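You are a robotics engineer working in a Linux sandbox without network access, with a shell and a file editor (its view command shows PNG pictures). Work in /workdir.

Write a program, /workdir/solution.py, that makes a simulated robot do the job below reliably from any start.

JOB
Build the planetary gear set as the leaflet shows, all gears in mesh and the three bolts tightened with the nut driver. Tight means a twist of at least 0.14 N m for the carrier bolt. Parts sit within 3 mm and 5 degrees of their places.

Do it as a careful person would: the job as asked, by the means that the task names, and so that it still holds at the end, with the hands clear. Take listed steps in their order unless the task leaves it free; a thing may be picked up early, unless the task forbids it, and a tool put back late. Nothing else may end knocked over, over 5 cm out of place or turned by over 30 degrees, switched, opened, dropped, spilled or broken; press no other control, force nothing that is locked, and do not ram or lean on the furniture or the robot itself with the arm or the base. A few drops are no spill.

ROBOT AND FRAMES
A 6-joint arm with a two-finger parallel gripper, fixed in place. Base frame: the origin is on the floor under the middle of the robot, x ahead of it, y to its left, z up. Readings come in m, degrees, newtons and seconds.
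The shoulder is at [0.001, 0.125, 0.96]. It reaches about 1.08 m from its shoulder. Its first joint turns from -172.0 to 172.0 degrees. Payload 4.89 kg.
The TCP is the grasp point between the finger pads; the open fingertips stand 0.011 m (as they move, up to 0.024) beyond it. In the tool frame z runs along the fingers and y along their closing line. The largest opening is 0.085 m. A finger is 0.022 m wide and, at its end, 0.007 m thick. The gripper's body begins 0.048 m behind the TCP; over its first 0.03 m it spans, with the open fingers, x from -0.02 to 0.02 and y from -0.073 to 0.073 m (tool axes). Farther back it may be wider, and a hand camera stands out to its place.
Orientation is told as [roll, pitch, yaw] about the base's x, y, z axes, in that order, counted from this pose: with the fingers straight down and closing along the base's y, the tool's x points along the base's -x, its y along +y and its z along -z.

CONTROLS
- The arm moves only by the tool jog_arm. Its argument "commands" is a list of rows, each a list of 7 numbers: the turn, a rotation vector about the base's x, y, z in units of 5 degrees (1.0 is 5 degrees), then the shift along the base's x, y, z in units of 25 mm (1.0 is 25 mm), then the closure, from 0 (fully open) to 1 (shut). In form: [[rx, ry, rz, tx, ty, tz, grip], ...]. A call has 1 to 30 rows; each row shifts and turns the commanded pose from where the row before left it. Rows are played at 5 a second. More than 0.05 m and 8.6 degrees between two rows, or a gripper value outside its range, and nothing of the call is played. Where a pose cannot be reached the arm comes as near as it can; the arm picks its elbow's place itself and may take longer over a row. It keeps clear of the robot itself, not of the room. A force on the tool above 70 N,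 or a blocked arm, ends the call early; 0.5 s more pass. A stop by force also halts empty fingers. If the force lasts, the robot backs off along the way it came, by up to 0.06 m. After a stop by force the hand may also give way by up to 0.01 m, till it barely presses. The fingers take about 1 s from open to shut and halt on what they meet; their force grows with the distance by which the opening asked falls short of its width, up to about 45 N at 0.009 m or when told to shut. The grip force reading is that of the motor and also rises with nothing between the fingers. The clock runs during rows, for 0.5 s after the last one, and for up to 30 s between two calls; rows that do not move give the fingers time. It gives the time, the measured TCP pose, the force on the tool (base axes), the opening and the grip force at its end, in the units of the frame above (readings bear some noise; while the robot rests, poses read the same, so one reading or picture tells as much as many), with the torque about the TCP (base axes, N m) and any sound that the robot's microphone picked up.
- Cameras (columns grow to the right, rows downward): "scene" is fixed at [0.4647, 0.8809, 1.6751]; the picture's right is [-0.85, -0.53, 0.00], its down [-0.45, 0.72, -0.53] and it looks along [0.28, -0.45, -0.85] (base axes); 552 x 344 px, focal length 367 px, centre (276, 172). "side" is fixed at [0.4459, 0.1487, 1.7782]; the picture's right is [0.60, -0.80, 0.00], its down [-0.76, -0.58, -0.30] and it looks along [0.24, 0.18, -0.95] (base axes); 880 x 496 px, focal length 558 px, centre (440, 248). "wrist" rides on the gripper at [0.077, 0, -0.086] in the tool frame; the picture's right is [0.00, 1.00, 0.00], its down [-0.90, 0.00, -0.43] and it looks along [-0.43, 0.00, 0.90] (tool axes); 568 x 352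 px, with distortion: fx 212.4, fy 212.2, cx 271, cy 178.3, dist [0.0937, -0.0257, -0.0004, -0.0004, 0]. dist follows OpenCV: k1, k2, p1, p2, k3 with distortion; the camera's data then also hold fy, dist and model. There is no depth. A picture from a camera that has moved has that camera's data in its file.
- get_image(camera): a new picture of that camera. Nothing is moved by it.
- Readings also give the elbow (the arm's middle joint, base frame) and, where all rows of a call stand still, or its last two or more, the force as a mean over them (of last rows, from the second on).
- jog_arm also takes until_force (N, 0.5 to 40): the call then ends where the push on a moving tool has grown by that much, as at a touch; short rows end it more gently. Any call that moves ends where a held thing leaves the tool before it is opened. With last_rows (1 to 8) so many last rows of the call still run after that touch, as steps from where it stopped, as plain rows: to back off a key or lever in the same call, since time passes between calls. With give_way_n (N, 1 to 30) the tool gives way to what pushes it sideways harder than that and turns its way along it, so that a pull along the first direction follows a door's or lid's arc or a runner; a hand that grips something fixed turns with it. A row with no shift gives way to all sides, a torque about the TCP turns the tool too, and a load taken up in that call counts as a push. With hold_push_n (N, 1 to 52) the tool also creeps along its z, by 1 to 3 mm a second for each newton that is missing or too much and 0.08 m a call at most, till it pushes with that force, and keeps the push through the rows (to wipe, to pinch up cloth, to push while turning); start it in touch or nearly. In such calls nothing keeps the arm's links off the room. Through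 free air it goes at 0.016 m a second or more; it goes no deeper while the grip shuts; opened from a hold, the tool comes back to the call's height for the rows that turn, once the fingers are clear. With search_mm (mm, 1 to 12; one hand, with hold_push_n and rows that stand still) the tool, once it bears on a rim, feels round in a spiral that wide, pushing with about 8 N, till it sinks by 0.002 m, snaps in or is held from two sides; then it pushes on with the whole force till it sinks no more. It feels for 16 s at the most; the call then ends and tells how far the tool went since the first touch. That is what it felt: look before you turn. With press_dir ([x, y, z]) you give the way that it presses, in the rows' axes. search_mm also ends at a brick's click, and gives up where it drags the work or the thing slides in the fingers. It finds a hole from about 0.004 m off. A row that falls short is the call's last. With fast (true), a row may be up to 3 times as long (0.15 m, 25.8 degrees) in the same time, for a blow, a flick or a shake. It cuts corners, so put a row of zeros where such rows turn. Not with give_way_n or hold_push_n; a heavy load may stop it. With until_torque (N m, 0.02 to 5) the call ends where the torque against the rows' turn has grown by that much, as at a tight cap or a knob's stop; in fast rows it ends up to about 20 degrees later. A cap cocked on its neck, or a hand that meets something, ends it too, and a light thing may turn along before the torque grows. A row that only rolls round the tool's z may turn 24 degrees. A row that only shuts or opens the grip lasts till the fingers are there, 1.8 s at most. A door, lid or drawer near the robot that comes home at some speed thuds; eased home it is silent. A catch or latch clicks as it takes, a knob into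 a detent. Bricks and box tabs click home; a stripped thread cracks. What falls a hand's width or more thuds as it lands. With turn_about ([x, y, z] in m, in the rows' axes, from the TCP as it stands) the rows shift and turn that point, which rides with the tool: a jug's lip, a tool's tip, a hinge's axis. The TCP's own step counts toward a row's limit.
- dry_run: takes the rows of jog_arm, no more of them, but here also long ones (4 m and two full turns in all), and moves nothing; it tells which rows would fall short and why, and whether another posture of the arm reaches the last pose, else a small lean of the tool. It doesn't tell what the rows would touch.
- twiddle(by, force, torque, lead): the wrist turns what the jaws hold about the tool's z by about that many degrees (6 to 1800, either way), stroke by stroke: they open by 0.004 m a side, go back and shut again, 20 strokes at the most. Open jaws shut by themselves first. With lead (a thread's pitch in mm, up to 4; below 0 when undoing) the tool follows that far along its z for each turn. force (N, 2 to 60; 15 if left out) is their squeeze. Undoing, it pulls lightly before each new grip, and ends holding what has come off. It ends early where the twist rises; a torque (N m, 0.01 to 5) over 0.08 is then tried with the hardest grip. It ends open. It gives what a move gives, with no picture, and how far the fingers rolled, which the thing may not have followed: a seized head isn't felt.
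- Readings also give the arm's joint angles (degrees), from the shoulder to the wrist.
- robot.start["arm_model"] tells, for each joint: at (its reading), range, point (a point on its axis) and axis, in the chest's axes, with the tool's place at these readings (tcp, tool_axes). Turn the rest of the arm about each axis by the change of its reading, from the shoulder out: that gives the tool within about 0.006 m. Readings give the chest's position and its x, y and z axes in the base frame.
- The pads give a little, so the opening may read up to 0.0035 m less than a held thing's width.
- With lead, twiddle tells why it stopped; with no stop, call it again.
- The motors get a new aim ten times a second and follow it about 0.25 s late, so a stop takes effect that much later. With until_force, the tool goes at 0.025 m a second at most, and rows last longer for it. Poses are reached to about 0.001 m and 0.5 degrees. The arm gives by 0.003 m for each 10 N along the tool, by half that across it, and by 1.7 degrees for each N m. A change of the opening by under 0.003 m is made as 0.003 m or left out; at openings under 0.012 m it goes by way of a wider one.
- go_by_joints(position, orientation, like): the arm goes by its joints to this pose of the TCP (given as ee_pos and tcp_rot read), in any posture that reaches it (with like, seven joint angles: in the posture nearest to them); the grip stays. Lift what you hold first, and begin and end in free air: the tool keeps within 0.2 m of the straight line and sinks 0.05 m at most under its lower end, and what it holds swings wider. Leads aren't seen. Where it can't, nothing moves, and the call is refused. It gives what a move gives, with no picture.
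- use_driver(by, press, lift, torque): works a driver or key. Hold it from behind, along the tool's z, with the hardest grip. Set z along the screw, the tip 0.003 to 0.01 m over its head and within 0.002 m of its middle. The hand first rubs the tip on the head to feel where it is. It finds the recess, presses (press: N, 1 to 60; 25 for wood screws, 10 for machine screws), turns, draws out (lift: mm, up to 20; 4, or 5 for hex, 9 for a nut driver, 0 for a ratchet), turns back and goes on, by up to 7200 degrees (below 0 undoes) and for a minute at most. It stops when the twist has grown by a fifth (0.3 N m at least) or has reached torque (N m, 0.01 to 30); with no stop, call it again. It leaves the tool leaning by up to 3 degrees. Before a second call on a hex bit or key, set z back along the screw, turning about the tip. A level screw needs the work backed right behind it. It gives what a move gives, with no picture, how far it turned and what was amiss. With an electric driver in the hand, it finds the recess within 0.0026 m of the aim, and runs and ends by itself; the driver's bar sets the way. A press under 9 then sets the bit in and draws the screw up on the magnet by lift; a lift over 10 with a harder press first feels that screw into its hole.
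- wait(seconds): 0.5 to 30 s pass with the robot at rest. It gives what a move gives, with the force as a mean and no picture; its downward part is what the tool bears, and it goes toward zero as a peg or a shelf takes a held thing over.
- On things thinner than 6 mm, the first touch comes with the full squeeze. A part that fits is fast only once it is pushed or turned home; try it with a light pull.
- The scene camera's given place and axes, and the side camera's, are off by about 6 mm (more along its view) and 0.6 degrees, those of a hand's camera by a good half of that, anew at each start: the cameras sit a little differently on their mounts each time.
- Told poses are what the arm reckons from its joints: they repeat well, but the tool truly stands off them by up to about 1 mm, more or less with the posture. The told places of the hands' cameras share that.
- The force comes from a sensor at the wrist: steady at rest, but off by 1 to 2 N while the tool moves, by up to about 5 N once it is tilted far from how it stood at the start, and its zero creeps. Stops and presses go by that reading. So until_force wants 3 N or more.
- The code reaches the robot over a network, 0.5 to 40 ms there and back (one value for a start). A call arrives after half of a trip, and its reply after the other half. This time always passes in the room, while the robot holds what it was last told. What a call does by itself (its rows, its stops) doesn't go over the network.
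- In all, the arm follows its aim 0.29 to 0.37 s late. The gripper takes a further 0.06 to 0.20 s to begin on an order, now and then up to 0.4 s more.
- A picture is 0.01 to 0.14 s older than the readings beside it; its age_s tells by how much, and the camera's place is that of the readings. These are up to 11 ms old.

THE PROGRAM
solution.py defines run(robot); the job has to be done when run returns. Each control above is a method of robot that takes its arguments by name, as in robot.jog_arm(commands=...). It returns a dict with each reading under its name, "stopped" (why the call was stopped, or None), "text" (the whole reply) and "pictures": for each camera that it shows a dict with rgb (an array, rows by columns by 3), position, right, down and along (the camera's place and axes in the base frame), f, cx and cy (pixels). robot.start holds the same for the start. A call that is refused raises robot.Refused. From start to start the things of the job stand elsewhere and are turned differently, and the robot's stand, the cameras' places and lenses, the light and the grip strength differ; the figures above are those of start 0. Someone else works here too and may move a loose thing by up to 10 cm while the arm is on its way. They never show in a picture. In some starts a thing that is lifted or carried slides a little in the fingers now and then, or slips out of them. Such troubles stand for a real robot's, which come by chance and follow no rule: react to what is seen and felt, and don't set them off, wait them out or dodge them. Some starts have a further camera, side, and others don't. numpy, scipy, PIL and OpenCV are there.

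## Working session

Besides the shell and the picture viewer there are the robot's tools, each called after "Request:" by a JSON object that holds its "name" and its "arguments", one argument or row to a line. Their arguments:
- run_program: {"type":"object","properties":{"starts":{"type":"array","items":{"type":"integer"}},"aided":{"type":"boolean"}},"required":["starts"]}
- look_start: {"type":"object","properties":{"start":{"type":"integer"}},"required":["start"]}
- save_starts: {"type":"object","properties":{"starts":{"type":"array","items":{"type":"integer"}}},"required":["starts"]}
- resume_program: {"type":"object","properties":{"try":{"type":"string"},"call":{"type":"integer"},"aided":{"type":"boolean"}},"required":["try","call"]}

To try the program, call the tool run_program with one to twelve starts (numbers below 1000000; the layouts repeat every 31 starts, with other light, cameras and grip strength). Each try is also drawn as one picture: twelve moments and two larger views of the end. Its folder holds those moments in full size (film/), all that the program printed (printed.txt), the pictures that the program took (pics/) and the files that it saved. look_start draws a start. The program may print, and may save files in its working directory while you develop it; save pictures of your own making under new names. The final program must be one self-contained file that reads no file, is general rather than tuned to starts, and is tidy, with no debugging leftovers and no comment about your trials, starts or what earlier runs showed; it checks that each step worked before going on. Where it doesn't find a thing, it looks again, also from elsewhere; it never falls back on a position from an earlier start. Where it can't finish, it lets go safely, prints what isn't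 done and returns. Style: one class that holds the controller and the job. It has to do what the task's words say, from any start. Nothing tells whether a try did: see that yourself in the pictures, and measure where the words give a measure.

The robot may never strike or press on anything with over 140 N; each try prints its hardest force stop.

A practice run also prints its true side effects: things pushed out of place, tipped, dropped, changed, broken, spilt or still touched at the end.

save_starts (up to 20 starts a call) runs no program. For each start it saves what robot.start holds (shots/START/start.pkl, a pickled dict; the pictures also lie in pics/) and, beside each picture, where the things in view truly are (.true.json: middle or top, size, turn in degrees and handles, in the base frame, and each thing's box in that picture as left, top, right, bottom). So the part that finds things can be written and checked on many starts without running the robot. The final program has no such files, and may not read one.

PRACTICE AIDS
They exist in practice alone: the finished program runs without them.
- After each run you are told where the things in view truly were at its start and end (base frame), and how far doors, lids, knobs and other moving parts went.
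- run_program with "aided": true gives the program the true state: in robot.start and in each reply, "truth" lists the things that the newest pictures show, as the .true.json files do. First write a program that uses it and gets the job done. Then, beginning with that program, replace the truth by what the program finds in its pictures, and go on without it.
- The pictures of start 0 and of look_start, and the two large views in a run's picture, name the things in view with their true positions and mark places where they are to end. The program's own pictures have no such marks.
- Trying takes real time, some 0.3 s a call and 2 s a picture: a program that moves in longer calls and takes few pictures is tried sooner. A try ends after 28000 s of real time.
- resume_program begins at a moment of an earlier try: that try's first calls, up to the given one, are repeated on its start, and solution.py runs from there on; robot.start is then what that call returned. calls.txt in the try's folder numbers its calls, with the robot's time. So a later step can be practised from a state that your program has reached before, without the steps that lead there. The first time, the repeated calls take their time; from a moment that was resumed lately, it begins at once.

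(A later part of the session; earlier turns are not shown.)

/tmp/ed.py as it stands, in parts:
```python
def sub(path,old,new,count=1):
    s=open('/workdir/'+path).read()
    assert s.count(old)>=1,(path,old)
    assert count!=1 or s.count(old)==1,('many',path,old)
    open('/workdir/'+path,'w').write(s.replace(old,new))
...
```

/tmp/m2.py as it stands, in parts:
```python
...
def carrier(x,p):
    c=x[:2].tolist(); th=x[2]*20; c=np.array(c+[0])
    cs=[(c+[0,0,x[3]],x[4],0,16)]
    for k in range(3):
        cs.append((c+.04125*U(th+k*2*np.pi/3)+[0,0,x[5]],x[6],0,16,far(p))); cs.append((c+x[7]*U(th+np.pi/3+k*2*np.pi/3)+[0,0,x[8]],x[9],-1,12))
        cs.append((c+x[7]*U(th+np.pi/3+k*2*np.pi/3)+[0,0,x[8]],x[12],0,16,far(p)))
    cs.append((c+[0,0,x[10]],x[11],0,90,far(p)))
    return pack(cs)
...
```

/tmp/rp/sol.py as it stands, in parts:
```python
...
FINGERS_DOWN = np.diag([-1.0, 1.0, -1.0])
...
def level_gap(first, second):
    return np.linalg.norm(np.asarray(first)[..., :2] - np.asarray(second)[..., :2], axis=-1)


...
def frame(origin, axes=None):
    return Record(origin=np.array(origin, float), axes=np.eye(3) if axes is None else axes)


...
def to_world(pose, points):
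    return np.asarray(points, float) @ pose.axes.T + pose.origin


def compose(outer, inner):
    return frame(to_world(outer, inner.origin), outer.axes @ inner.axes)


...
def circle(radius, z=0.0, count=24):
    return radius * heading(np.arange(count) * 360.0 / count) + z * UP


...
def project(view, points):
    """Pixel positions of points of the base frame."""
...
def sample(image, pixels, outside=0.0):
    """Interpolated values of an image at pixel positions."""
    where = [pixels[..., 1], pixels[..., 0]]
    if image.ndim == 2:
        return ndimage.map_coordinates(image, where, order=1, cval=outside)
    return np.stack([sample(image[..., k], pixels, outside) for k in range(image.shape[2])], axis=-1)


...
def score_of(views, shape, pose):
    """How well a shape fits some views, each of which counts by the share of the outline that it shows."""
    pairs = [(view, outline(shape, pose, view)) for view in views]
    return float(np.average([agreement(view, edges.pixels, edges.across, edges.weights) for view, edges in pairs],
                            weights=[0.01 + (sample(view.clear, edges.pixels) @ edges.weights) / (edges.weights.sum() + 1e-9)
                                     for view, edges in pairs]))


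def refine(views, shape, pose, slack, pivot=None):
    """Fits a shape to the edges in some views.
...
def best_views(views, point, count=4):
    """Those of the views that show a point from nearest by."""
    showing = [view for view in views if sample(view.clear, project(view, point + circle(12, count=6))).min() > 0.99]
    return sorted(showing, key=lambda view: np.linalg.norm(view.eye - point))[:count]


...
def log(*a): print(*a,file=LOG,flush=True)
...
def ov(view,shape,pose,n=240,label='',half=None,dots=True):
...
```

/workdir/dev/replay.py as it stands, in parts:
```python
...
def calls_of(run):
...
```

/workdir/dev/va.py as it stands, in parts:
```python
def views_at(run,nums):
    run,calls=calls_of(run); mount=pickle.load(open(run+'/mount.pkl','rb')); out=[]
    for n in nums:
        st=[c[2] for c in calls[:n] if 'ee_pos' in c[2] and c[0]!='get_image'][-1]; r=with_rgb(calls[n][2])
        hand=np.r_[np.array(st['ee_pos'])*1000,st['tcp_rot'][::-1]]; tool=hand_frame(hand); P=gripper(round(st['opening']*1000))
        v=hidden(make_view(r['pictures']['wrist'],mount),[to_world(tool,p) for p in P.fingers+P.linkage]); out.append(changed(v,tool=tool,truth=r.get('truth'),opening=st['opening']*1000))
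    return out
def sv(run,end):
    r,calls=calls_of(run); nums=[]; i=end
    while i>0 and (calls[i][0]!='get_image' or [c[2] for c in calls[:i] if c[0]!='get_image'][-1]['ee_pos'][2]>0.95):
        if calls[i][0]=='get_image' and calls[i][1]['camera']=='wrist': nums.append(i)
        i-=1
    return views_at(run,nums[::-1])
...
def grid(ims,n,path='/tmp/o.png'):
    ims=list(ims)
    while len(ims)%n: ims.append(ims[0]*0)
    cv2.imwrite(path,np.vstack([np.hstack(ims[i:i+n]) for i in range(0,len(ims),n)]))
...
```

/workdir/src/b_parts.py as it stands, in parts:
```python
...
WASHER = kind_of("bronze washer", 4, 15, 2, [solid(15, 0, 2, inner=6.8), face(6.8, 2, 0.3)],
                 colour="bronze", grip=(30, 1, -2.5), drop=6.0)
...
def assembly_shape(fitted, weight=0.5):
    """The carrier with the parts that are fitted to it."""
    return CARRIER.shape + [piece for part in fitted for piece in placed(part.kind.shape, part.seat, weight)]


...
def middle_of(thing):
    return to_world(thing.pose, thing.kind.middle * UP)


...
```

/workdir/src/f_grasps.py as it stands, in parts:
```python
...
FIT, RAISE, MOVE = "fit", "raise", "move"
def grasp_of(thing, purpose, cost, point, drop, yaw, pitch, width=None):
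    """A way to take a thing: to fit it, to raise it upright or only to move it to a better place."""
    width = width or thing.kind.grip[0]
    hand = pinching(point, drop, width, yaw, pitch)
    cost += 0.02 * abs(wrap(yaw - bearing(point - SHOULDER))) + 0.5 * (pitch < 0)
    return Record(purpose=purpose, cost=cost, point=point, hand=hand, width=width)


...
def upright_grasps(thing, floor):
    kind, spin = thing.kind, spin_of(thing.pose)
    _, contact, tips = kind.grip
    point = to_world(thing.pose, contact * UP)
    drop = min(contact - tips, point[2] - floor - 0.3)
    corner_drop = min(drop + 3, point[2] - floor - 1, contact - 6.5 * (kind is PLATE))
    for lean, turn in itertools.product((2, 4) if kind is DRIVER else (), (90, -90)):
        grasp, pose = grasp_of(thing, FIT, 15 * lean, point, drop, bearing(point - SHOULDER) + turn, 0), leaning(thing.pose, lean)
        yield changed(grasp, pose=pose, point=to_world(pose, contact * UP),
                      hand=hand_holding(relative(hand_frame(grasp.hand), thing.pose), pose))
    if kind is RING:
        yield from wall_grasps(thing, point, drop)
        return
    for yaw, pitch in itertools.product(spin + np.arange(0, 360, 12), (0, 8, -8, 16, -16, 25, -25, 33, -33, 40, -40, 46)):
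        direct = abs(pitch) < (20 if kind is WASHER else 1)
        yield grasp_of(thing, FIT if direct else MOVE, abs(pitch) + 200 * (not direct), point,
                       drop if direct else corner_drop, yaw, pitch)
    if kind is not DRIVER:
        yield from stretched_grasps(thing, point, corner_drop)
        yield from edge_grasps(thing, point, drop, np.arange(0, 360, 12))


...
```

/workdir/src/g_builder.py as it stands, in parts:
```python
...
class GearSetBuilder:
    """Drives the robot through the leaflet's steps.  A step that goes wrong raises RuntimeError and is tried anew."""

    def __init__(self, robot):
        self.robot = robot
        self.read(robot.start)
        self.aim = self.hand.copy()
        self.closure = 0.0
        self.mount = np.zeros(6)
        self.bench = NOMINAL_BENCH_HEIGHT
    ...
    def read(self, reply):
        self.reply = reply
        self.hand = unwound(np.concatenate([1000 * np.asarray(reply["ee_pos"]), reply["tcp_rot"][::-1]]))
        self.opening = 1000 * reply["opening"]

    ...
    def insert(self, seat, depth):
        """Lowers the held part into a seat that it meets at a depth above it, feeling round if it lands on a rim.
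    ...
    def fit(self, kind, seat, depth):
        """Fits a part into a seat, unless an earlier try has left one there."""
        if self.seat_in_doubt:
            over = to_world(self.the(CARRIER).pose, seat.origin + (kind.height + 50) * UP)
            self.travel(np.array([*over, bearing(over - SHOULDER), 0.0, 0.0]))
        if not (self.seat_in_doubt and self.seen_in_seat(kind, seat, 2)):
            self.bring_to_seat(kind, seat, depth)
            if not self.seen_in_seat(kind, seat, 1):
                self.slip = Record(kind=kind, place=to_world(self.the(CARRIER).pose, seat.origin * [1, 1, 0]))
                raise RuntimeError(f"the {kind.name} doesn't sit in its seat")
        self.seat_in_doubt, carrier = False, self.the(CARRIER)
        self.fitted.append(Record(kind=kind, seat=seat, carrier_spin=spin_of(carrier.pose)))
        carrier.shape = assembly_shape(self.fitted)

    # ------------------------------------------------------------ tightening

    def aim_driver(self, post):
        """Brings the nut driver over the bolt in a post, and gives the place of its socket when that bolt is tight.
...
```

Request:
{"name": "run_program", "arguments": {
  "starts": [508,509,510,511,512,513,514,515],
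  "aided": true
}}

```text
start 508: the program ran to its end; ended at 1439 s after 730 calls; force stops 0; side effects: none; picture: runs/069_start508/film.png
truly, at the start (base frame, m): planet carrier middle [0.608, 0.335, 0.757], turned -178.0 degrees; bronze thrust washer middle [0.649, 0.607, 0.759], turned -124.0 degrees; bronze thrust washer middle [0.622, 0.568, 0.759], turned -124.0 degrees; bronze thrust washer middle [0.595, 0.528, 0.759], turned -124.0 degrees; bronze thrust washer middle [0.568, 0.488, 0.759], turned -124.0 degrees; needle bearing middle [0.747, 0.56, 0.749], turned -50.0 degrees; planet gear middle [0.542, -0.029, 0.749], turned -162.0 degrees; needle bearing middle [0.473, 0.376, 0.749], turned 76.0 degrees; planet gear middle [0.469, 0.143, 0.749], turned -174.0 degrees; needle bearing middle [0.699, 0.767, 0.749], turned 51.0 degrees; planet gear middle [0.493, 0.257, 0.749], turned 1.0 degrees; sun gear middle [0.775, 0.373, 0.768], turned -107.0 degrees; ring gear middle [0.619, 0.117, 0.756], turned -108.0 degrees; carrier plate middle [0.797, 0.665, 0.75], turned 32.0 degrees; thrust bearing middle [0.594, -0.092, 0.745], turned 180.0 degrees; carrier bolt middle [0.714, 0.354, 0.747], turned -27.0 degrees
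truly, at the end (base frame, m): planet carrier middle [0.608, 0.335, 0.757], turned -179.0 degrees; bronze thrust washer middle [0.629, 0.3, 0.751], turned 114.0 degrees; bronze thrust washer middle [0.567, 0.334, 0.751], turned -142.0 degrees; bronze thrust washer middle [0.627, 0.371, 0.751], turned 174.0 degrees; bronze thrust washer middle [0.608, 0.335, 0.751], turned -142.0 degrees; needle bearing middle [0.566, 0.334, 0.761], turned -60.0 degrees; planet gear middle [0.566, 0.335, 0.761], turned -156.0 degrees; needle bearing middle [0.628, 0.371, 0.761], turned 64.0 degrees; planet gear middle [0.628, 0.371, 0.761], turned -130.0 degrees; needle bearing middle [0.629, 0.3, 0.761], turned 30.0 degrees; planet gear middle [0.629, 0.3, 0.761], turned 37.0 degrees; sun gear middle [0.608, 0.335, 0.78], turned -99.0 degrees; ring gear middle [0.608, 0.336, 0.766], turned -104.0 degrees; carrier plate middle [0.608, 0.336, 0.781], turned 61.0 degrees; thrust bearing middle [0.608, 0.336, 0.796], turned -139.0 degrees; carrier bolt middle [0.588, 0.298, 0.773], turned -132.0 degrees
The gear set is built and its bolts are tight.

start 509: the program ran to its end; ended at 1253 s after 634 calls; force stops 0; side effects: none; picture: runs/069_start509/film.png
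truly, at the start (base frame, m): planet carrier middle [0.848, 0.143, 0.757], turned -169.0 degrees; bronze thrust washer middle [0.71, 0.409, 0.759], turned -88.0 degrees; bronze thrust washer middle [0.712, 0.361, 0.759], turned -88.0 degrees; bronze thrust washer middle [0.713, 0.313, 0.759], turned -88.0 degrees; bronze thrust washer middle [0.715, 0.265, 0.759], turned -88.0 degrees; needle bearing middle [0.814, 0.404, 0.749], turned -49.0 degrees; planet gear middle [0.658, 0.002, 0.749], turned -101.0 degrees; needle bearing middle [0.574, 0.236, 0.749], turned 113.0 degrees; planet gear middle [0.603, -0.126, 0.749], turned -137.0 degrees; needle bearing middle [0.589, 0.289, 0.749], turned -43.0 degrees; planet gear middle [0.626, -0.34, 0.749], turned 8.0 degrees; sun gear middle [0.766, -0.013, 0.768], turned 55.0 degrees; ring gear middle [0.833, -0.148, 0.756], turned -85.0 degrees; carrier plate middle [0.9, 0.306, 0.75], turned -80.0 degrees; thrust bearing middle [0.731, -0.298, 0.745], turned -112.0 degrees; carrier bolt middle [0.872, 0.401, 0.747], turned 33.0 degrees
truly, at the end (base frame, m): planet carrier middle [0.849, 0.143, 0.757], turned -169.0 degrees; bronze thrust washer middle [0.876, 0.112, 0.751], turned -177.0 degrees; bronze thrust washer middle [0.808, 0.135, 0.751], turned -143.0 degrees; bronze thrust washer middle [0.862, 0.182, 0.751], turned -92.0 degrees; bronze thrust washer middle [0.849, 0.143, 0.751], turned -97.0 degrees; needle bearing middle [0.876, 0.112, 0.761], turned -95.0 degrees; planet gear middle [0.809, 0.136, 0.761], turned -28.0 degrees; needle bearing middle [0.862, 0.182, 0.761], turned 134.0 degrees; planet gear middle [0.862, 0.182, 0.761], turned -169.0 degrees; needle bearing middle [0.809, 0.136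, 0.761], turned -76.0 degrees; planet gear middle [0.876, 0.112, 0.761], turned 46.0 degrees; sun gear middle [0.849, 0.144, 0.78], turned 72.0 degrees; ring gear middle [0.849, 0.144, 0.766], turned -72.0 degrees; carrier plate middle [0.849, 0.144, 0.781], turned -49.0 degrees; thrust bearing middle [0.849, 0.144, 0.796], turned -96.0 degrees; carrier bolt middle [0.835, 0.104, 0.773], turned 167.0 degrees
The gear set is built and its bolts are tight.

start 510: the program ran to its end; ended at 2145 s after 1097 calls; force stops 2, the hardest at 70 N; side effects: none; picture: runs/069_start510/film.png
truly, at the start (base frame, m): planet carrier middle [0.674, 0.384, 0.757], turned -2.0 degrees; bronze thrust washer middle [0.618, 0.702, 0.759], turned -90.0 degrees; bronze thrust washer middle [0.618, 0.654, 0.759], turned -90.0 degrees; bronze thrust washer middle [0.618, 0.606, 0.759], turned -90.0 degrees; bronze thrust washer middle [0.618, 0.558, 0.759], turned -90.0 degrees; needle bearing middle [0.551, 0.485, 0.749], turned -81.0 degrees; planet gear middle [0.558, 0.1, 0.749], turned 14.0 degrees; needle bearing middle [0.746, 0.535, 0.749], turned 158.0 degrees; planet gear middle [0.549, -0.013, 0.749], turned -135.0 degrees; needle bearing middle [0.48, 0.585, 0.749], turned -36.0 degrees; planet gear middle [0.517, 0.312, 0.749], turned 3.0 degrees; sun gear middle [0.525, 0.8, 0.768], turned -155.0 degrees; ring gear middle [0.699, 0.175, 0.756], turned -76.0 degrees; carrier plate middle [0.729, 0.725, 0.75], turned 163.0 degrees; thrust bearing middle [0.55, 0.232, 0.745], turned 161.0 degrees; carrier bolt middle [0.51, 0.573, 0.746], turned 4.0 degrees
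truly, at the end (base frame, m): planet carrier middle [0.673, 0.385, 0.757], turned -1.0 degrees; bronze thrust washer middle [0.651, 0.349, 0.751], turned -90.0 degrees; bronze thrust washer middle [0.653, 0.421, 0.751], turned -62.0 degrees; bronze thrust washer middle [0.714, 0.383, 0.751], turned -112.0 degrees; bronze thrust washer middle [0.672, 0.385, 0.751], turned -115.0 degrees; needle bearing middle [0.714, 0.384, 0.761], turned -101.0 degrees; planet gear middle [0.653, 0.421, 0.761], turned 116.0 degrees; needle bearing middle [0.651, 0.35, 0.761], turned 150.0 degrees; planet gear middle [0.714, 0.384, 0.761], turned -75.0 degrees; needle bearing middle [0.653, 0.421, 0.761], turned 8.0 degrees; planet gear middle [0.651, 0.35, 0.761], turned 21.0 degrees; sun gear middle [0.673, 0.385, 0.78], turned -160.0 degrees; ring gear middle [0.673, 0.385, 0.766], turned -115.0 degrees; carrier plate middle [0.673, 0.385, 0.781], turned 119.0 degrees; thrust bearing middle [0.673, 0.384, 0.796], turned 169.0 degrees; carrier bolt middle [0.631, 0.386, 0.773], turned -82.0 degrees
The gear set is built and its bolts are tight.

start 511: the program ran to its end; ended at 1295 s after 667 calls; force stops 0; side effects: none; picture: runs/069_start511/film.png
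truly, at the start (base frame, m): planet carrier middle [0.606, 0.268, 0.757], turned 177.0 degrees; bronze thrust washer middle [0.569, 0.565, 0.759], turned -89.0 degrees; bronze thrust washer middle [0.57, 0.517, 0.759], turned -89.0 degrees; bronze thrust washer middle [0.57, 0.469, 0.759], turned -89.0 degrees; bronze thrust washer middle [0.571, 0.421, 0.759], turned -89.0 degrees; needle bearing middle [0.431, 0.551, 0.749], turned -153.0 degrees; planet gear middle [0.485, 0.326, 0.749], turned 76.0 degrees; needle bearing middle [0.783, 0.407, 0.749], turned -36.0 degrees; planet gear middle [0.585, -0.189, 0.749], turned -129.0 degrees; needle bearing middle [0.42, 0.428, 0.749], turned 37.0 degrees; planet gear middle [0.525, -0.12, 0.749], turned -176.0 degrees; sun gear middle [0.665, 0.404, 0.768], turned -53.0 degrees; ring gear middle [0.645, 0.077, 0.756], turned -54.0 degrees; carrier plate middle [0.799, 0.581, 0.75], turned 84.0 degrees; thrust bearing middle [0.479, -0.002, 0.745], turned -140.0 degrees; carrier bolt middle [0.473, 0.143, 0.747], turned 28.0 degrees
truly, at the end (base frame, m): planet carrier middle [0.606, 0.268, 0.757], turned 177.0 degrees; bronze thrust washer middle [0.625, 0.231, 0.751], turned -173.0 degrees; bronze thrust washer middle [0.565, 0.27, 0.751], turned -119.0 degrees; bronze thrust washer middle [0.628, 0.303, 0.751], turned -117.0 degrees; bronze thrust washer middle [0.606, 0.268, 0.751], turned -112.0 degrees; needle bearing middle [0.565, 0.27, 0.761], turned 174.0 degrees; planet gear middle [0.565, 0.27, 0.761], turned 33.0 degrees; needle bearing middle [0.625, 0.232, 0.761], turned -8.0 degrees; planet gear middle [0.625, 0.232, 0.761], turned -111.0 degrees; needle bearing middle [0.629, 0.303, 0.761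], turned 20.0 degrees; planet gear middle [0.629, 0.303, 0.761], turned -160.0 degrees; sun gear middle [0.606, 0.268, 0.78], turned -62.0 degrees; ring gear middle [0.607, 0.268, 0.766], turned 19.0 degrees; carrier plate middle [0.606, 0.269, 0.781], turned 57.0 degrees; thrust bearing middle [0.607, 0.268, 0.796], turned -112.0 degrees; carrier bolt middle [0.648, 0.266, 0.773], turned 162.0 degrees
The gear set is built and its bolts are tight.

start 512: the program ran to its end; ended at 1281 s after 665 calls; force stops 0; side effects: none; picture: runs/069_start512/film.png
truly, at the start (base frame, m): planet carrier middle [0.671, 0.39, 0.757], turned -129.0 degrees; bronze thrust washer middle [0.573, 0.721, 0.759], turned -100.0 degrees; bronze thrust washer middle [0.565, 0.674, 0.759], turned -100.0 degrees; bronze thrust washer middle [0.556, 0.626, 0.759], turned -100.0 degrees; bronze thrust washer middle [0.548, 0.579, 0.759], turned -100.0 degrees; needle bearing middle [0.432, 0.57, 0.749], turned 168.0 degrees; planet gear middle [0.499, 0.292, 0.749], turned -89.0 degrees; needle bearing middle [0.479, 0.416, 0.749], turned 99.0 degrees; planet gear middle [0.427, 0.2, 0.749], turned 166.0 degrees; needle bearing middle [0.54, 0.476, 0.749], turned 77.0 degrees; planet gear middle [0.448, 0.098, 0.749], turned 26.0 degrees; sun gear middle [0.774, 0.568, 0.768], turned 111.0 degrees; ring gear middle [0.727, 0.177, 0.756], turned 9.0 degrees; carrier plate middle [0.713, 0.688, 0.75], turned -8.0 degrees; thrust bearing middle [0.549, 0.155, 0.745], turned 38.0 degrees; carrier bolt middle [0.47, 0.503, 0.746], turned -130.0 degrees
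truly, at the end (base frame, m): planet carrier middle [0.672, 0.39, 0.757], turned -130.0 degrees; bronze thrust washer middle [0.712, 0.383, 0.751], turned -141.0 degrees; bronze thrust washer middle [0.645, 0.358, 0.751], turned -119.0 degrees; bronze thrust washer middle [0.657, 0.429, 0.751], turned -63.0 degrees; bronze thrust washer middle [0.672, 0.39, 0.751], turned -128.0 degrees; needle bearing middle [0.712, 0.383, 0.761], turned 174.0 degrees; planet gear middle [0.712, 0.383, 0.761], turned -129.0 degrees; needle bearing middle [0.658, 0.429, 0.761], turned 73.0 degrees; planet gear middle [0.646, 0.358, 0.761], turned -176.0 degrees; needle bearing middle [0.646, 0.358, 0.761], turned 0.0 degrees; planet gear middle [0.658, 0.429, 0.761], turned 62.0 degrees; sun gear middle [0.672, 0.39, 0.78], turned 111.0 degrees; ring gear middle [0.673, 0.389, 0.766], turned 28.0 degrees; carrier plate middle [0.672, 0.39, 0.781], turned -10.0 degrees; thrust bearing middle [0.672, 0.389, 0.796], turned 58.0 degrees; carrier bolt middle [0.699, 0.422, 0.773], turned -27.0 degrees
The gear set is built and its bolts are tight.

start 513: the program ran to its end; ended at 917 s after 403 calls; force stops 0; side effects: none; picture: runs/069_start513/film.png
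truly, at the start (base frame, m): planet carrier middle [0.688, 0.382, 0.757], turned -89.0 degrees; bronze thrust washer middle [0.637, 0.732, 0.759], turned -83.0 degrees; bronze thrust washer middle [0.643, 0.684, 0.759], turned -83.0 degrees; bronze thrust washer middle [0.649, 0.636, 0.759], turned -83.0 degrees; bronze thrust washer middle [0.655, 0.589, 0.759], turned -83.0 degrees; needle bearing middle [0.754, 0.596, 0.749], turned -26.0 degrees; planet gear middle [0.599, 0.256, 0.749], turned 16.0 degrees; needle bearing middle [0.666, 0.517, 0.749], turned -178.0 degrees; planet gear middle [0.592, 0.126, 0.749], turned 100.0 degrees; needle bearing middle [0.508, 0.644, 0.749], turned -66.0 degrees; planet gear middle [0.55, 0.478, 0.749], turned -38.0 degrees; sun gear middle [0.783, 0.541, 0.768], turned -97.0 degrees; ring gear middle [0.798, 0.187, 0.756], turned 164.0 degrees; carrier plate middle [0.802, 0.707, 0.75], turned 119.0 degrees; thrust bearing middle [0.746, 0.003, 0.745], turned -107.0 degrees; carrier bolt middle [0.873, 0.421, 0.747], turned 33.0 degrees
truly, at the end (base frame, m): planet carrier middle [0.688, 0.382, 0.757], turned -89.0 degrees; bronze thrust washer middle [0.637, 0.723, 0.764], turned -108.0 degrees; bronze thrust washer middle [0.652, 0.402, 0.751], turned -150.0 degrees; bronze thrust washer middle [0.723, 0.403, 0.751], turned -134.0 degrees; bronze thrust washer middle [0.687, 0.381, 0.751], turned -84.0 degrees; needle bearing middle [0.754, 0.596, 0.749], turned -26.0 degrees; planet gear middle [0.599, 0.256, 0.749], turned 16.0 degrees; needle bearing middle [0.666, 0.517, 0.749], turned -178.0 degrees; planet gear middle [0.592, 0.126, 0.749], turned 100.0 degrees; needle bearing middle [0.508, 0.644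, 0.749], turned -66.0 degrees; planet gear middle [0.55, 0.478, 0.749], turned -38.0 degrees; sun gear middle [0.783, 0.541, 0.768], turned -97.0 degrees; ring gear middle [0.798, 0.187, 0.756], turned 164.0 degrees; carrier plate middle [0.802, 0.707, 0.75], turned 119.0 degrees; thrust bearing middle [0.746, 0.003, 0.745], turned -107.0 degrees; carrier bolt middle [0.873, 0.421, 0.747], turned 33.0 degrees
Stopped because there is no bronze washer in sight that the fingers can take. Not done: fit a bronze washer; fit a needle bearing; fit a needle bearing; fit a needle bearing; fit a planet gear; fit a planet gear; fit a planet gear; fit a sun gear; fit a ring gear; fit a carrier plate; fit a bolt; fit a bolt; fit a bolt; tighten a bolt; tighten a bolt; tighten a bolt; put the nut driver back; fit a thrust bearing.

start 514: the program ran to its end; ended at 1556 s after 790 calls; force stops 0; side effects: none; picture: runs/069_start514/film.png
truly, at the start (base frame, m): planet carrier middle [0.58, 0.59, 0.757], turned 140.0 degrees; bronze thrust washer middle [0.245, 0.677, 0.759], turned -42.0 degrees; bronze thrust washer middle [0.28, 0.645, 0.759], turned -42.0 degrees; bronze thrust washer middle [0.316, 0.612, 0.759], turned -42.0 degrees; bronze thrust washer middle [0.351, 0.58, 0.759], turned -42.0 degrees; needle bearing middle [0.111, 0.698, 0.749], turned 2.0 degrees; planet gear middle [0.703, 0.161, 0.749], turned 18.0 degrees; needle bearing middle [0.43, 0.796, 0.749], turned 56.0 degrees; planet gear middle [0.349, 0.455, 0.749], turned -17.0 degrees; needle bearing middle [0.452, 0.685, 0.749], turned 105.0 degrees; planet gear middle [0.572, 0.265, 0.749], turned -152.0 degrees; sun gear middle [0.271, 0.896, 0.768], turned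 -150.0 degrees; ring gear middle [0.691, 0.447, 0.756], turned -56.0 degrees; carrier plate middle [0.351, 0.733, 0.75], turned -41.0 degrees; thrust bearing middle [0.54, 0.378, 0.745], turned -40.0 degrees; carrier bolt middle [0.432, 0.516, 0.747], turned 38.0 degrees
truly, at the end (base frame, m): planet carrier middle [0.58, 0.589, 0.757], turned 140.0 degrees; bronze thrust washer middle [0.573, 0.548, 0.751], turned -71.0 degrees; bronze thrust washer middle [0.548, 0.616, 0.751], turned -156.0 degrees; bronze thrust washer middle [0.619, 0.604, 0.751], turned -94.0 degrees; bronze thrust washer middle [0.58, 0.589, 0.751], turned -88.0 degrees; needle bearing middle [0.619, 0.603, 0.761], turned -39.0 degrees; planet gear middle [0.573, 0.548, 0.761], turned 21.0 degrees; needle bearing middle [0.573, 0.548, 0.761], turned 52.0 degrees; planet gear middle [0.619, 0.603, 0.761], turned 68.0 degrees; needle bearing middle [0.549, 0.615, 0.761], turned 96.0 degrees; planet gear middle [0.549, 0.615, 0.761], turned -97.0 degrees; sun gear middle [0.58, 0.589, 0.78], turned 178.0 degrees; ring gear middle [0.58, 0.588, 0.766], turned -47.0 degrees; carrier plate middle [0.58, 0.589, 0.781], turned -100.0 degrees; thrust bearing middle [0.58, 0.588, 0.796], turned -26.0 degrees; carrier bolt middle [0.613, 0.562, 0.773], turned 126.0 degrees
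The gear set is built and its bolts are tight.

start 515: the program ran to its end; ended at 1231 s after 631 calls; force stops 0; side effects: none; picture: runs/069_start515/film.png
truly, at the start (base frame, m): planet carrier middle [0.582, 0.319, 0.757], turned -15.0 degrees; bronze thrust washer middle [0.678, 0.635, 0.759], turned -88.0 degrees; bronze thrust washer middle [0.68, 0.587, 0.759], turned -88.0 degrees; bronze thrust washer middle [0.681, 0.539, 0.759], turned -88.0 degrees; bronze thrust washer middle [0.682, 0.491, 0.759], turned -88.0 degrees; needle bearing middle [0.741, 0.642, 0.749], turned -112.0 degrees; planet gear middle [0.643, 0.162, 0.749], turned -179.0 degrees; needle bearing middle [0.524, 0.45, 0.749], turned -8.0 degrees; planet gear middle [0.72, 0.365, 0.749], turned 162.0 degrees; needle bearing middle [0.751, 0.486, 0.749], turned -101.0 degrees; planet gear middle [0.595, -0.049, 0.749], turned -87.0 degrees; sun gear middle [0.872, 0.359, 0.768], turned 93.0 degrees; ring gear middle [0.762, 0.131, 0.756], turned 9.0 degrees; carrier plate middle [0.841, 0.59, 0.75], turned 23.0 degrees; thrust bearing middle [0.589, 0.057, 0.745], turned -111.0 degrees; carrier bolt middle [0.535, 0.576, 0.747], turned -124.0 degrees
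truly, at the end (base frame, m): planet carrier middle [0.582, 0.319, 0.757], turned -15.0 degrees; bronze thrust washer middle [0.622, 0.309, 0.751], turned -159.0 degrees; bronze thrust washer middle [0.553, 0.289, 0.751], turned -118.0 degrees; bronze thrust washer middle [0.571, 0.358, 0.751], turned -54.0 degrees; bronze thrust washer middle [0.583, 0.319, 0.751], turned -133.0 degrees; needle bearing middle [0.622, 0.308, 0.761], turned -130.0 degrees; planet gear middle [0.553, 0.289, 0.761], turned -87.0 degrees; needle bearing middle [0.572, 0.359, 0.761], turned -38.0 degrees; planet gear middle [0.622, 0.308, 0.761], turned 177.0 degrees; needle bearing middle [0.553, 0.289, 0.761], turned -117.0 degrees; planet gear middle [0.571, 0.359, 0.761], turned -35.0 degrees; sun gear middle [0.583, 0.319, 0.78], turned 105.0 degrees; ring gear middle [0.582, 0.319, 0.766], turned 83.0 degrees; carrier plate middle [0.582, 0.318, 0.781], turned -15.0 degrees; thrust bearing middle [0.583, 0.319, 0.796], turned -95.0 degrees; carrier bolt middle [0.612, 0.348, 0.773], turned -169.0 degrees
The gear set is built and its bolts are tight.
```

```bash
cd /workdir; for r in runs/069_*; do echo == $r; grep TROUBLE $r/log.txt | sed "s/RuntimeError//; s/ in \[.*, '\([a-z_]*\)', '\([a-z_]*\)', '\([a-z_]*\)'\]/ \1 \2 \3/" | cut -c1-130 | head -12; done; echo; grep -h -A3 "^INSERT.*washer" runs/069_*/log.txt | grep GRIP | sed 's/.*score //' | awk '{printf "%s ",$1}'; echo; grep -B22 -m1 TROUBLE runs/069_start513/log.txt | cut -c1-170 | tail -14; grep -m1 TRUTH runs/069_start513/log.txt | cut -c1-200
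```

```text
== runs/069_start508
TROUBLE #622 ('the nut driver has shifted in the fingers') in ['tighten']
== runs/069_start509
== runs/069_start510
TROUBLE #51 ('the bronze washer slipped out of the fingers') travel follow play
TROUBLE #188 ('the washer has caught on its pin') in ['fit', 'bring_to_seat']
TROUBLE #250 ('the bronze washer slipped out of the fingers') move follow play
TROUBLE #315 ('the bronze washer slipped out of the fingers') insert lower play
TROUBLE #381 ('the bronze washer slipped out of the fingers') move follow play
TROUBLE #520 ('the planet gear slipped out of the fingers') travel follow play
TROUBLE #645 ('the ring gear is not where it was seen') approach measure measure
== runs/069_start511
== runs/069_start512
TROUBLE #147 ('the needle bearing is not where it was seen') approach measure measure
== runs/069_start513
TROUBLE #110 ('the fingers missed the bronze washer') take pick pick
TROUBLE #145 ('there is no bronze washer in sight that the fingers can take') in ['fit', 'bring_to_seat', 'take']
TROUBLE #177 ('there is no bronze washer in sight that the fingers can take') in ['fit', 'bring_to_seat', 'take']
TROUBLE #208 ('there is no bronze washer in sight that the fingers can take') in ['fit', 'bring_to_seat', 'take']
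TROUBLE #240 ('there is no bronze washer in sight that the fingers can take') in ['fit', 'bring_to_seat', 'take']
TROUBLE #270 ('there is no bronze washer in sight that the fingers can take') in ['fit', 'bring_to_seat', 'take']
TROUBLE #305 ('there is no bronze washer in sight that the fingers can take') in ['fit', 'bring_to_seat', 'take']
TROUBLE #337 ('there is no bronze washer in sight that the fingers can take') in ['fit', 'bring_to_seat', 'take']
TROUBLE #368 ('there is no bronze washer in sight that the fingers can take') in ['fit', 'bring_to_seat', 'take']
TROUBLE #400 ('there is no bronze washer in sight that the fingers can take') in ['fit', 'bring_to_seat', 'take']
== runs/069_start514
TROUBLE #198 ('the fingers missed the planet gear') take pick pick
TROUBLE #644 ('the nut driver has shifted in the fingers') in ['tighten']
== runs/069_start515

0.95 0.68 0.67 0.64 0.93 0.64 0.67 0.65 0.93 0.62 0.41 0.67 0.93 0.63 0.64 0.60 0.93 0.48 0.64 0.64 0.90 0.65 0.66 0.93 0.65 0.61 0.66 0.92 0.52 0.60 0.62 
CONFIRM #99 bronze washer 2 TRUE d=[-0.35 -0.05 -0.15] tilt 0  real 415s
CK 99
   #100 jog 1  t=210 [650.9 401.8 822.5] [-4.7  0.   0.4] F [-0.4, 0.0, -0.2] M [-0.01, -0.05, -0.01] op 49.7 0.1    
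   #101 jog 16  t=214 [588.3 744.1 835.2] [71.7 -8.3 -0.1] F [0.1, -1.0, 0.0] M [0.14, 0.0, 0.0] op 49.7 0.0    
   #103 jog 6  t=217 [636.8 728.4 825. ] [71.7 -8.3 -0.1] F [-0.7, -0.7, 0.6] M [0.08, -0.13, 0.0] op 49.7 0.1    
MEASURE #104 bronze washer 0.88 [637.02 731.47 758.85] moved [-0.48 -0.24 -0.42] lean 0.0 spin 0.0 TRUE d=[ 0.02 -0.53 -0.15] tilt 0 
PICK #104 bronze washer fit cost 9.9 [636.11 728.66 779.88  72.    -8.     0.  ] 42
   #105 jog 1  t=218 [636.6 728.5 825.1] [71.7 -8.3 -0.1] F [-0.8, -0.8, 0.6] M [0.09, -0.11, 0.0] op 41.6 0.1    
   #106 jog 2  t=219 [636.6 728.5 825.1] [71.7 -8.3 -0.1] F [-0.7, -0.5, 0.5] M [0.04, -0.12, 0.0] op 41.6 0.1    
   #107 jog 16 {'until_force': 5.0} t=223 [635.8 729.1 780.5] [71.7 -8.2 -0.1] F [-0.1, -0.8, 0.1] M [0.1, -0.03, 0.0] op 41.6 0.1    
   #108 jog 1  t=225 [639.  727.8 789.1] [71.9 -8.3 -0.8] F [3.4, -5.0, 11.9] M [-0.08, -0.34, -0.06] op 6.4 33.2    
   #109 jog 1  t=227 [638.7 728.2 792.4] [71.9 -8.3 -0.8] F [-0.3, -0.9, 0.1] M [0.11, -0.06, -0.01] op 42.1 0.0    
   #110 jog 4  t=228 [636.2 728.7 820.7] [71.8 -8.2 -0.1] F [-0.3, -1.1, -0.2] M [0.15, -0.05, -0.03] op 42.1 0.0    
TROUBLE #110 RuntimeError('the fingers missed the bronze washer') in ['fit', 'bring_to_seat', 'take', 'pick', 'pick']
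TRUTH [('t carrier', [688, 382, 757], 0), ('st washer', [637, 723, 764], 90), ('st washer', [652, 402, 751], 0), ('st washer', [723, 403, 751], 0), ('st washer', [687, 381, 751], 0), ('e bearing', [75
```

```bash
cd /workdir && f=runs/069_start510/log.txt; grep -n "^   #" $f | grep -v "FORCE" | awk 'length($0)>150' | grep -i "force on\|stop" | cut -c1-260 | head; echo; awk '/^PICK #47/,/^CK 4[0-9][0-9]/' $f | grep -v "^   #\|STOCK\|SITS\|CONFIRM\|carrier 0" | cut -c1-165 | head -60
```

```text
35:   #50 jog 11  t=143 [703.1 444.9 830.8] [31.3  0.   0.4] F [0.0, 0.1, 0.0] M [-0.01, -0.01, 0.01] op 0.0 26.7 stopped in row 8: the held thing left the tool   
102:   #130 jog 28  t=299 [811.4 319.9 768.3] [28.9 -0.2  0.1] F [0.4, 0.1, -0.6] M [-0.02, 0.06, -0.01] op 23.2 0.0 stopped in row 5: the held thing left the tool   
216:   #249 jog 3  t=510 [809.9 318.8 783.8] [23.3 -0.2  0.1] F [0.1, -0.4, -0.3] M [0.04, 0.0, -0.01] op 24.4 0.0 stopped in row 3: the held thing left the tool   
258:   #304 jog 1  t=626 [810.2 318.9 764. ] [24.1 -0.1  0.1] F [0.2, -0.2, 1.1] M [-0.01, 0.05, -0.01] op 29.6 7.7 stopped in row 1: the held thing left the tool   
268:   #314 jog 8 {'until_force': 8} t=643 [655.2 420.3 790.4] [32.3  0.   0.2] F [0.5, -0.5, -0.1] M [0.05, 0.07, 0.0] op 22.8 0.0 stopped in row 5: the held thing left the tool   
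312:   #369 jog 1  t=758 [655.3 422.7 777.8] [-67.1   8.2   0. ] F [5.2, 1.7, -2.2] M [0.08, -0.37, 0.01] op 24.0 1.9 stopped in row 1: the force on the tool passed its limit at 70 N (the readings are from after the stop)   
322:   #379 jog 28  t=774 [653.7 423.  775.3] [-67.2   7.9   0. ] F [-0.2, -0.9, 6.6] M [-0.03, 0.04, 0.03] op 28.8 17.4 stopped in row 3: the force on the tool passed its limit at 70 N (the readings are from after the stop)   
323:   #380 jog 3  t=774 [653.6 423.1 789.8] [-67.2   8.    0. ] F [0.5, -0.4, -0.3] M [0.07, 0.07, -0.01] op 21.6 0.2 stopped in row 3: the held thing left the tool   
465:   #519 jog 17  t=1015 [573.3 130.  826.7] [12.6  0.  -0.2] F [0.3, 0.4, -0.7] M [-0.05, 0.02, -0.01] op 2.4 1.0 stopped in row 5: the held thing left the tool   
714:   #779 twi 0 {'by': 360, 'lead': 1.0} t=1496 [694.8 419.5 807.4] [-121.5   -0.1   -0.1] F [0.5, 0.3, -0.4] M [-0.04, 0.08, -0.03] op 15.6 0.1    stops so far: 2, the hardest at 70 N | fingers rolled: 360.0 | strokes: 3

PICK #475 needle bearing fit cost 0.0 [746.69 535.45 767.55  36.     0.     0.  ] 30
GRIP #484 needle bearing [-0.36  0.24 27.85] change [-0.46  0.2   0.  ] [0. 0. 0.] score 0.64 TRUE d=[ 0.85  0.37 -0.06] tilt 0 
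INSERT #486 needle bearing lowerings 1 left -0.4
CK 489
```

```bash
cd /workdir && f=runs/069_start510/log.txt; sed -n 1,375p $f | grep -v "^   #\|STOCK\|SITS\|CONFIRM\|carrier 0" | cut -c1-165 | sed 's/bronze washer/w/'| head -50; sed -n 305,323p $f | cut -c1-150
```

```text
CALIBRATED [-0.62  4.66 -0.03 -0.01  0.26 -0.12] 739.6431113704434
CK 39
MEASURE #44 w 0.76 [618.31 558.19 758.64] moved [-0.03  0.26 -0.26] lean 0.0 spin 0.0 TRUE d=[ 0.31  0.19 -0.36] tilt 0 
PICK #44 w fit cost 1.1 [618.31 558.19 778.38  48.     0.     0.  ] 42
TROUBLE #51 RuntimeError('the w slipped out of the fingers') in ['fit', 'bring_to_seat', 'views_over', 'look_from', 'travel', 'follow', 'play']
TRUTH [('t carrier', [674, 384, 757], 0), ('st washer', [618, 702, 759], 0), ('st washer', [618, 654, 759], 0), ('st washer', [618, 606, 759], 0), ('st washer', [673
MEASURE #96 w 0.88 [673.32 508.   741.86] moved [-0.06  0.24  0.82] lean 4.6 spin -55.1 TRUE d=[ 0.32 -0.    0.86] tilt 0 
PICK #96 w move cost 6.1 [673.32 508.   763.19   4.94   0.     0.  ] 42
MEASURE #118 w 0.89 [810.96 320.12 740.64] moved [ 0.96  0.12 -0.9 ] lean 0.0 spin -67.0 TRUE d=[ 0.96  0.12 -0.36] tilt 0 
PICK #118 w fit cost 0.1 [810.96 320.12 763.19  29.02   0.     0.  ] 42
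GRIP #144 w [ 0.41  0.33 24.36] change [-0.56  0.33  0.  ] [0. 0. 0.] score 0.89 TRUE d=[ 0.76  0.92 -0.65] tilt 0 
INSERT #146 w lowerings 1 left 0.2
GRIP #147 w [ 0.1   0.35 24.36] change [-0.31  0.02  0.  ] [0. 0. 0.] score 0.93 TRUE d=[ 0.72  0.29 -0.15] tilt 1 
CK 150
MEASURE #155 w 0.79 [618.25 606.48 758.64] moved [-0.14  0.42 -0.42] lean 0.0 spin 0.0 TRUE d=[ 0.25  0.48 -0.36] tilt 0 
PICK #155 w fit cost 1.0 [618.25 606.48 778.38  48.     0.     0.  ] 42
GRIP #164 w [-0.03  0.23 20.26] change [-0.35  0.22  0.  ] [0. 0. 0.] score 0.87 TRUE d=[ 0.88  0.33 -0.56] tilt 0 
INSERT #166 w lowerings 1 left -1.1
GRIP #167 w [-0.42  0.3  20.26] change [-0.39  0.08  0.  ] [0. 0. 0.] score 0.62 TRUE d=[ 0.93  0.19 -0.46] tilt 0 
CK 170
MEASURE #175 w 0.93 [618.52 654.37 758.64] moved [ 0.08  0.33 -0.6 ] lean 0.0 spin 0.0 TRUE d=[ 0.52  0.37 -0.36] tilt 0 
PICK #175 w fit cost 1.2 [618.52 654.37 778.38  60.     0.     0.  ] 42
GRIP #184 w [-0.2   0.29 19.66] change [-0.12  0.3   0.  ] [0. 0. 0.] score 0.70 TRUE d=[-0.26  0.68  0.04] tilt 0 
INSERT #187 w lowerings 1 left 0.1
GRIP #188 w [-0.67  0.46 19.66] change [-0.47  0.17  0.  ] [0. 0. 0.] score 0.41 TRUE d=[-0.11  0.58 -0.26] tilt 0 
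TROUBLE #188 RuntimeError('the washer has caught on its pin') in ['fit', 'bring_to_seat']
TRUTH [('t carrier', [674, 384, 757], 0), ('st washer', [618, 702, 759], 0), ('st washer', [655, 421, 757], 0), ('st washer', [715, 383, 751], 0), ('st washer', [674
MEASURE #236 w 0.89 [809.57 318.81 740.64] moved [ 0.31  0.23 -1.25] lean 0.0 spin 23.0 TRUE d=[ 0.57 -0.19 -0.36] tilt 0 
PICK #236 w fit cost 0.0 [809.57 318.81 763.19  23.01   0.     0.  ] 42
TROUBLE #250 RuntimeError('the w slipped out of the fingers') in ['fit', 'bring_to_seat', 'take', 'pick', 'pick', 'rise', 'move', 'follow', 'play']
TRUTH [('t carrier', [674, 384, 757], 0), ('st washer', [618, 702, 759], 0), ('st washer', [809, 319, 741], 0), ('st washer', [715, 383, 751], 0), ('st washer', [674
MEASURE #295 w 0.90 [809.4  318.93 740.64] moved [ 0.11  0.35 -0.77] lean 0.0 spin 0.0 TRUE d=[ 0.4  -0.07 -0.36] tilt 0 
PICK #295 w fit cost 0.0 [809.4  318.93 763.19  24.     0.     0.  ] 42
GRIP #312 w [ 0.2   0.45 24.36] change [-0.55  0.45  0.  ] [0. 0. 0.] score 0.88 TRUE d=[ 1.16  0.3  -0.35] tilt 0 
INSERT #315 w lowerings 1 
TROUBLE #315 RuntimeError('the w slipped out of the fingers') in ['fit', 'bring_to_seat', 'insert', 'insert', 'lower', 'play']
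TRUTH [('t carrier', [674, 384, 757], 0), ('st washer', [618, 702, 759], 0), ('st washer', [654, 421, 751], 0), ('st washer', [715, 383, 751], 0), ('st washer', [674
CK 353
MEASURE #358 w 0.82 [654.76 420.75 751.48] moved [ 0.21 -0.06  0.11] lean 3.9 spin 149.0 TRUE d=[ 0.76 -0.25  0.48] tilt 0 
PICK #358 w move cost 22.7 [653.85 422.89 774.49 -67.04   8.     0.  ] 42
TROUBLE #381 RuntimeError('the w slipped out of the fingers') in ['fit', 'bring_to_seat', 'take', 'pick', 'pick', 'rise', 'move', 'follow', 'play']
TRUTH [('t carrier', [674, 384, 757], 0), ('st washer', [618, 702, 759], 0), ('st washer', [653, 420, 751], 0), ('st washer', [715, 383, 751], 0), ('st washer', [674
MEASURE #416 w 0.85 [618.39 702.47 758.64] moved [-0.2   0.18 -0.35] lean 0.0 spin 0.0 TRUE d=[ 0.39  0.47 -0.36] tilt 0 
PICK #416 w fit cost 1.3 [618.39 702.47 778.38  36.     0.     0.  ] 42
GRIP #425 w [-0.63  0.53 21.76] change [-0.17  0.53  0.  ] [0. 0. 0.] score 0.80 TRUE d=[ 0.92  0.48 -0.46] tilt 0 
INSERT #428 w lowerings 1 left -0.7
GRIP #429 w [-1.02  0.7  21.76] change [-0.39  0.17  0.  ] [0. 0. 0.] score 0.67 TRUE d=[ 0.64  1.14 -0.06] tilt 0 
CK 432
MEASURE #437 needle bearing 0.76 [550.93 485.02 748.64] moved [ 0.46  0.2  -1.46] lean 0.0 spin 0.0 TRUE d=[-0.07  0.02 -0.36] tilt 0 
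PICK #437 needle bearing fit cost 0.1 [550.93 485.02 767.55  48.     0.     0.  ] 30
   #362 jog 1  t=751 [654.4 422.4 775.2] [-67.1   8.   -0.1] F [0.6, 0.8, -0.6] M [-0.1, 0.07, 0.03] op 36.8 0.0    
   #363 jog 2  t=752 [653.7 423.3 780.6] [-67.1   8.   -0.1] F [0.3, -0.3, -0.8] M [0.06, 0.03, 0.01] op 36.8 0.1    
   #364 jog 4 {'until_force': 5.0} t=753 [654.3 423.6 774.5] [-67.1   8.   -0.1] F [0.6, -0.2, -0.1] M [0.03, 0.08, 0.01] op 36.8 0.1 stopped in row 4
   #365 jog 1  t=754 [654.  423.5 774.4] [-67.1   8.    0. ] F [-0.2, 0.2, 9.2] M [0.01, 0.15, 0.0] op 37.2 0.6    
   #366 jog 1  t=755 [653.4 422.8 774.9] [-67.1   7.9   0. ] F [-2.0, -0.6, 10.9] M [-0.04, 0.0, -0.03] op 32.0 1.8    
   #367 jog 1  t=757 [653.7 422.8 775.1] [-67.1   7.8   0.1] F [-2.2, -1.0, 12.7] M [-0.13, 0.18, 0.0] op 29.2 8.9    
   #368 jog 1  t=758 [654.2 422.8 775.2] [-67.1   8.2   0.1] F [-1.9, -1.3, 12.6] M [-0.04, 0.12, -0.02] op 28.8 18.7    
   #369 jog 1  t=758 [655.3 422.7 777.8] [-67.1   8.2   0. ] F [5.2, 1.7, -2.2] M [0.08, -0.37, 0.01] op 24.0 1.9 stopped in row 1: the force on the t
   #370 jog 26  t=764 [653.6 422.9 777.6] [-67.1   7.7   0.1] F [0.7, -0.1, -0.6] M [0.02, 0.09, 0.01] op 22.4 0.1    
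   #371 jog 1  t=766 [653.5 422.9 777.6] [-67.1   7.7   0.1] F [0.3, -0.2, -0.3] M [0.04, 0.04, 0.01] op 37.2 0.0    
   #372 jog 2  t=767 [653.5 422.9 777.6] [-67.1   7.7   0.1] F [0.4, -0.1, -0.6] M [0.03, 0.06, 0.02] op 37.2 0.2    
   #373 jog 3 {'until_force': 5.0} t=768 [653.8 423.1 774.7] [-67.1   7.7   0.1] F [1.1, 0.1, -0.5] M [0.01, 0.15, 0.02] op 37.2 0.0 stopped in row 3:
   #374 jog 1  t=769 [654.1 423.3 774.6] [-67.1   7.7   0. ] F [-1.2, -0.5, 10.1] M [-0.13, 0.29, 0.01] op 38.0 1.5    
   #375 jog 1  t=770 [654.1 423.  775.2] [-67.1   7.8   0. ] F [-0.7, -2.3, 10.1] M [-0.2, 0.1, 0.02] op 32.0 0.8    
   #376 jog 1  t=771 [653.9 422.8 775.2] [-67.1   7.7   0.1] F [-3.0, -1.1, 12.2] M [-0.09, 0.12, -0.01] op 29.2 7.7    
   #377 jog 1  t=772 [654.4 423.  775.2] [-67.2   7.8   0.2] F [1.1, -2.0, 10.2] M [0.03, 0.1, -0.02] op 28.8 17.3    
   #378 jog 1  t=773 [654.4 423.  775.2] [-67.1   7.8   0.2] F [0.1, -2.5, 11.4] M [-0.01, 0.11, 0.03] op 28.8 17.5    
   #379 jog 28  t=774 [653.7 423.  775.3] [-67.2   7.9   0. ] F [-0.2, -0.9, 6.6] M [-0.03, 0.04, 0.03] op 28.8 17.4 stopped in row 3: the force on th
   #380 jog 3  t=774 [653.6 423.1 789.8] [-67.2   8.    0. ] F [0.5, -0.4, -0.3] M [0.07, 0.07, -0.01] op 21.6 0.2 stopped in row 3: the held thing le
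```

```bash
cd /workdir
python3 - <<'E'
import sys,re; sys.path.insert(0,'dev')
from ed import *
p='src/g_builder.py'
sub(p,"""        carrier.shape = assembly_shape(self.fitted)

    # ----""","""        carrier.shape = assembly_shape(self.fitted)
        self.things = [thing for thing in self.things
                       if thing.kind is not kind or level_gap(middle_of(thing), to_world(carrier.pose, seat.origin)) > 8]

    # ----""")
sub('src/f_grasps.py',"""        yield grasp_of(thing, FIT if direct else MOVE, abs(pitch) + 200 * (not direct), point,
                       drop if direct else corner_drop, yaw, pitch)
""","""        yield grasp_of(thing, FIT if direct else MOVE, abs(pitch) + 200 * (not direct), point,
                       corner_drop if pitch else drop, yaw, pitch)
""")
E
sed -n '/^def resting_poses/,$p' src/b_parts.py; sed -n '/^def kind_of/,/^$/p' src/b_parts.py
cat > /tmp/t.py <<'E'
exec(open('/workdir/dev/pre.py').read())
import re,glob,sys
def test(v,g):
    w=compose(v.tool,g); r=refine([v],WASHER.shape,w,(2,2,0,0,0,0))
    px=project(v,to_world(w,circle(11.5,2,36))); ok=sample(v.clear,px)>.99; br=sample(v.red,px)>0.6
    return '%.2f/%.2f'%(score_of([v],WASHER.shape,r),br[ok].mean())
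for f in sorted(glob.glob('/workdir/runs/069*/log.txt')):
    run=f.split('/')[-2]; L=[l for l in open(f) if not l.startswith('   #')]
    for a,l in zip(L,L[1:]):
        m=re.match(r'GRIP #(\d+) bronze washer \[(.*?)\] change \[(.*?)\]',l)
        if m and a.startswith('INSERT'): print(test(views_at(run,[int(m[1])])[0],frame(np.array(m[2].split(),float)-np.array(m[3].split(),float),FINGERS_DOWN)),end=' ')
r,calls=calls_of('067_start502'); n=[i for i,c in enumerate(calls) if c[0]=='get_image' and c[1]['camera']=='wrist'][0]
v=views_at('067_start502',[n])[0]; print('\nBAD',test(v,frame(np.array([-4.,0,19.5]),FINGERS_DOWN)),test(v,frame(np.array([0,0,15.]),FINGERS_DOWN)))
ims=[ov(v,WASHER.shape,compose(v.tool,frame(np.array([0,0,15.]),FINGERS_DOWN)),half=50)]
P=frame(np.array([637,723,764.]))
for v in best_views(sv('069_start513',139),P.origin,4): ims.append(ov(v,WASHER.shape,P,half=40,dots=False))
grid(ims,5)
E
python3 /tmp/t.py; grep -m3 STOCK runs/069_start513/log.txt | cut -c1-30
```

```text
def resting_poses(kind, spot):
    """The ways in which a thing can rest on a spot of a level surface."""
    spins = np.arange(0, kind.period, 6) if kind.period else (0,)
    poses = [frame(spot, turned(spin)) for spin in spins]
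    if kind is BOLT:
        poses = [frame(spot + kind.height * UP, turned(pitch=180))]
    for lean in kind.leans:
        tipped = frame(-kind.middle * turned(0, lean)[:, 2], turned(0, lean))
        lift = -np.vstack(bodies(kind.shape, tipped))[:, 2].min()
        poses += [compose(frame(spot + lift * UP, turned(direction)), tipped)
                  for direction in np.arange(0, 180 if kind is NEEDLE else 360, 15)]
    return poses


def fallen_poses(kind, spot):
    """The ways in which a thing can lie on others, with the place where the fingers take it over a spot of the bench."""
    leans, contact = np.degrees(np.arcsin(np.array([6, 12, 18]) / max(kind.radius, 28))), kind.grip[1]
    tilts = [turned(), *(turned(direction, lean) for lean in leans for direction in range(0, 360, 30))]
    tilts += [turned(direction, lean) for lean in (72, 90, 108) for direction in range(0, 360, 15) if kind.leans]
    return [frame(spot + (max(contact * axes[2, 2], 10) + lift) * UP - contact * axes[:, 2], axes)
            for axes in tilts for lift in range(0, 45, 6)]
def kind_of(name, count, radius, height, shape, **more):
    """A kind of thing.

0.95/0.78 0.69/0.67 0.67/0.58 0.64/0.72 0.94/1.00 0.63/0.83 0.67/0.75 0.62/0.83 0.93/1.00 0.62/0.83 0.42/0.81 0.67/0.83 0.94/0.97 0.63/0.81 0.67/0.83 0.62/0.86 0.93/1.00 0.48/0.81 0.62/0.81 0.62/0.81 0.89/1.00 0.65/0.83 0.66/0.83 0.93/1.00 0.64/0.83 0.62/0.81 0.65/0.83 0.92/1.00 0.52/0.81 0.60/0.81 0.63/0.81 
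BAD 0.37/1.00 0.38/1.00
STOCK #27 13 views; wooden blo
STOCK #39 13 views; wooden blo
STOCK #145 15 views; wooden bl
```

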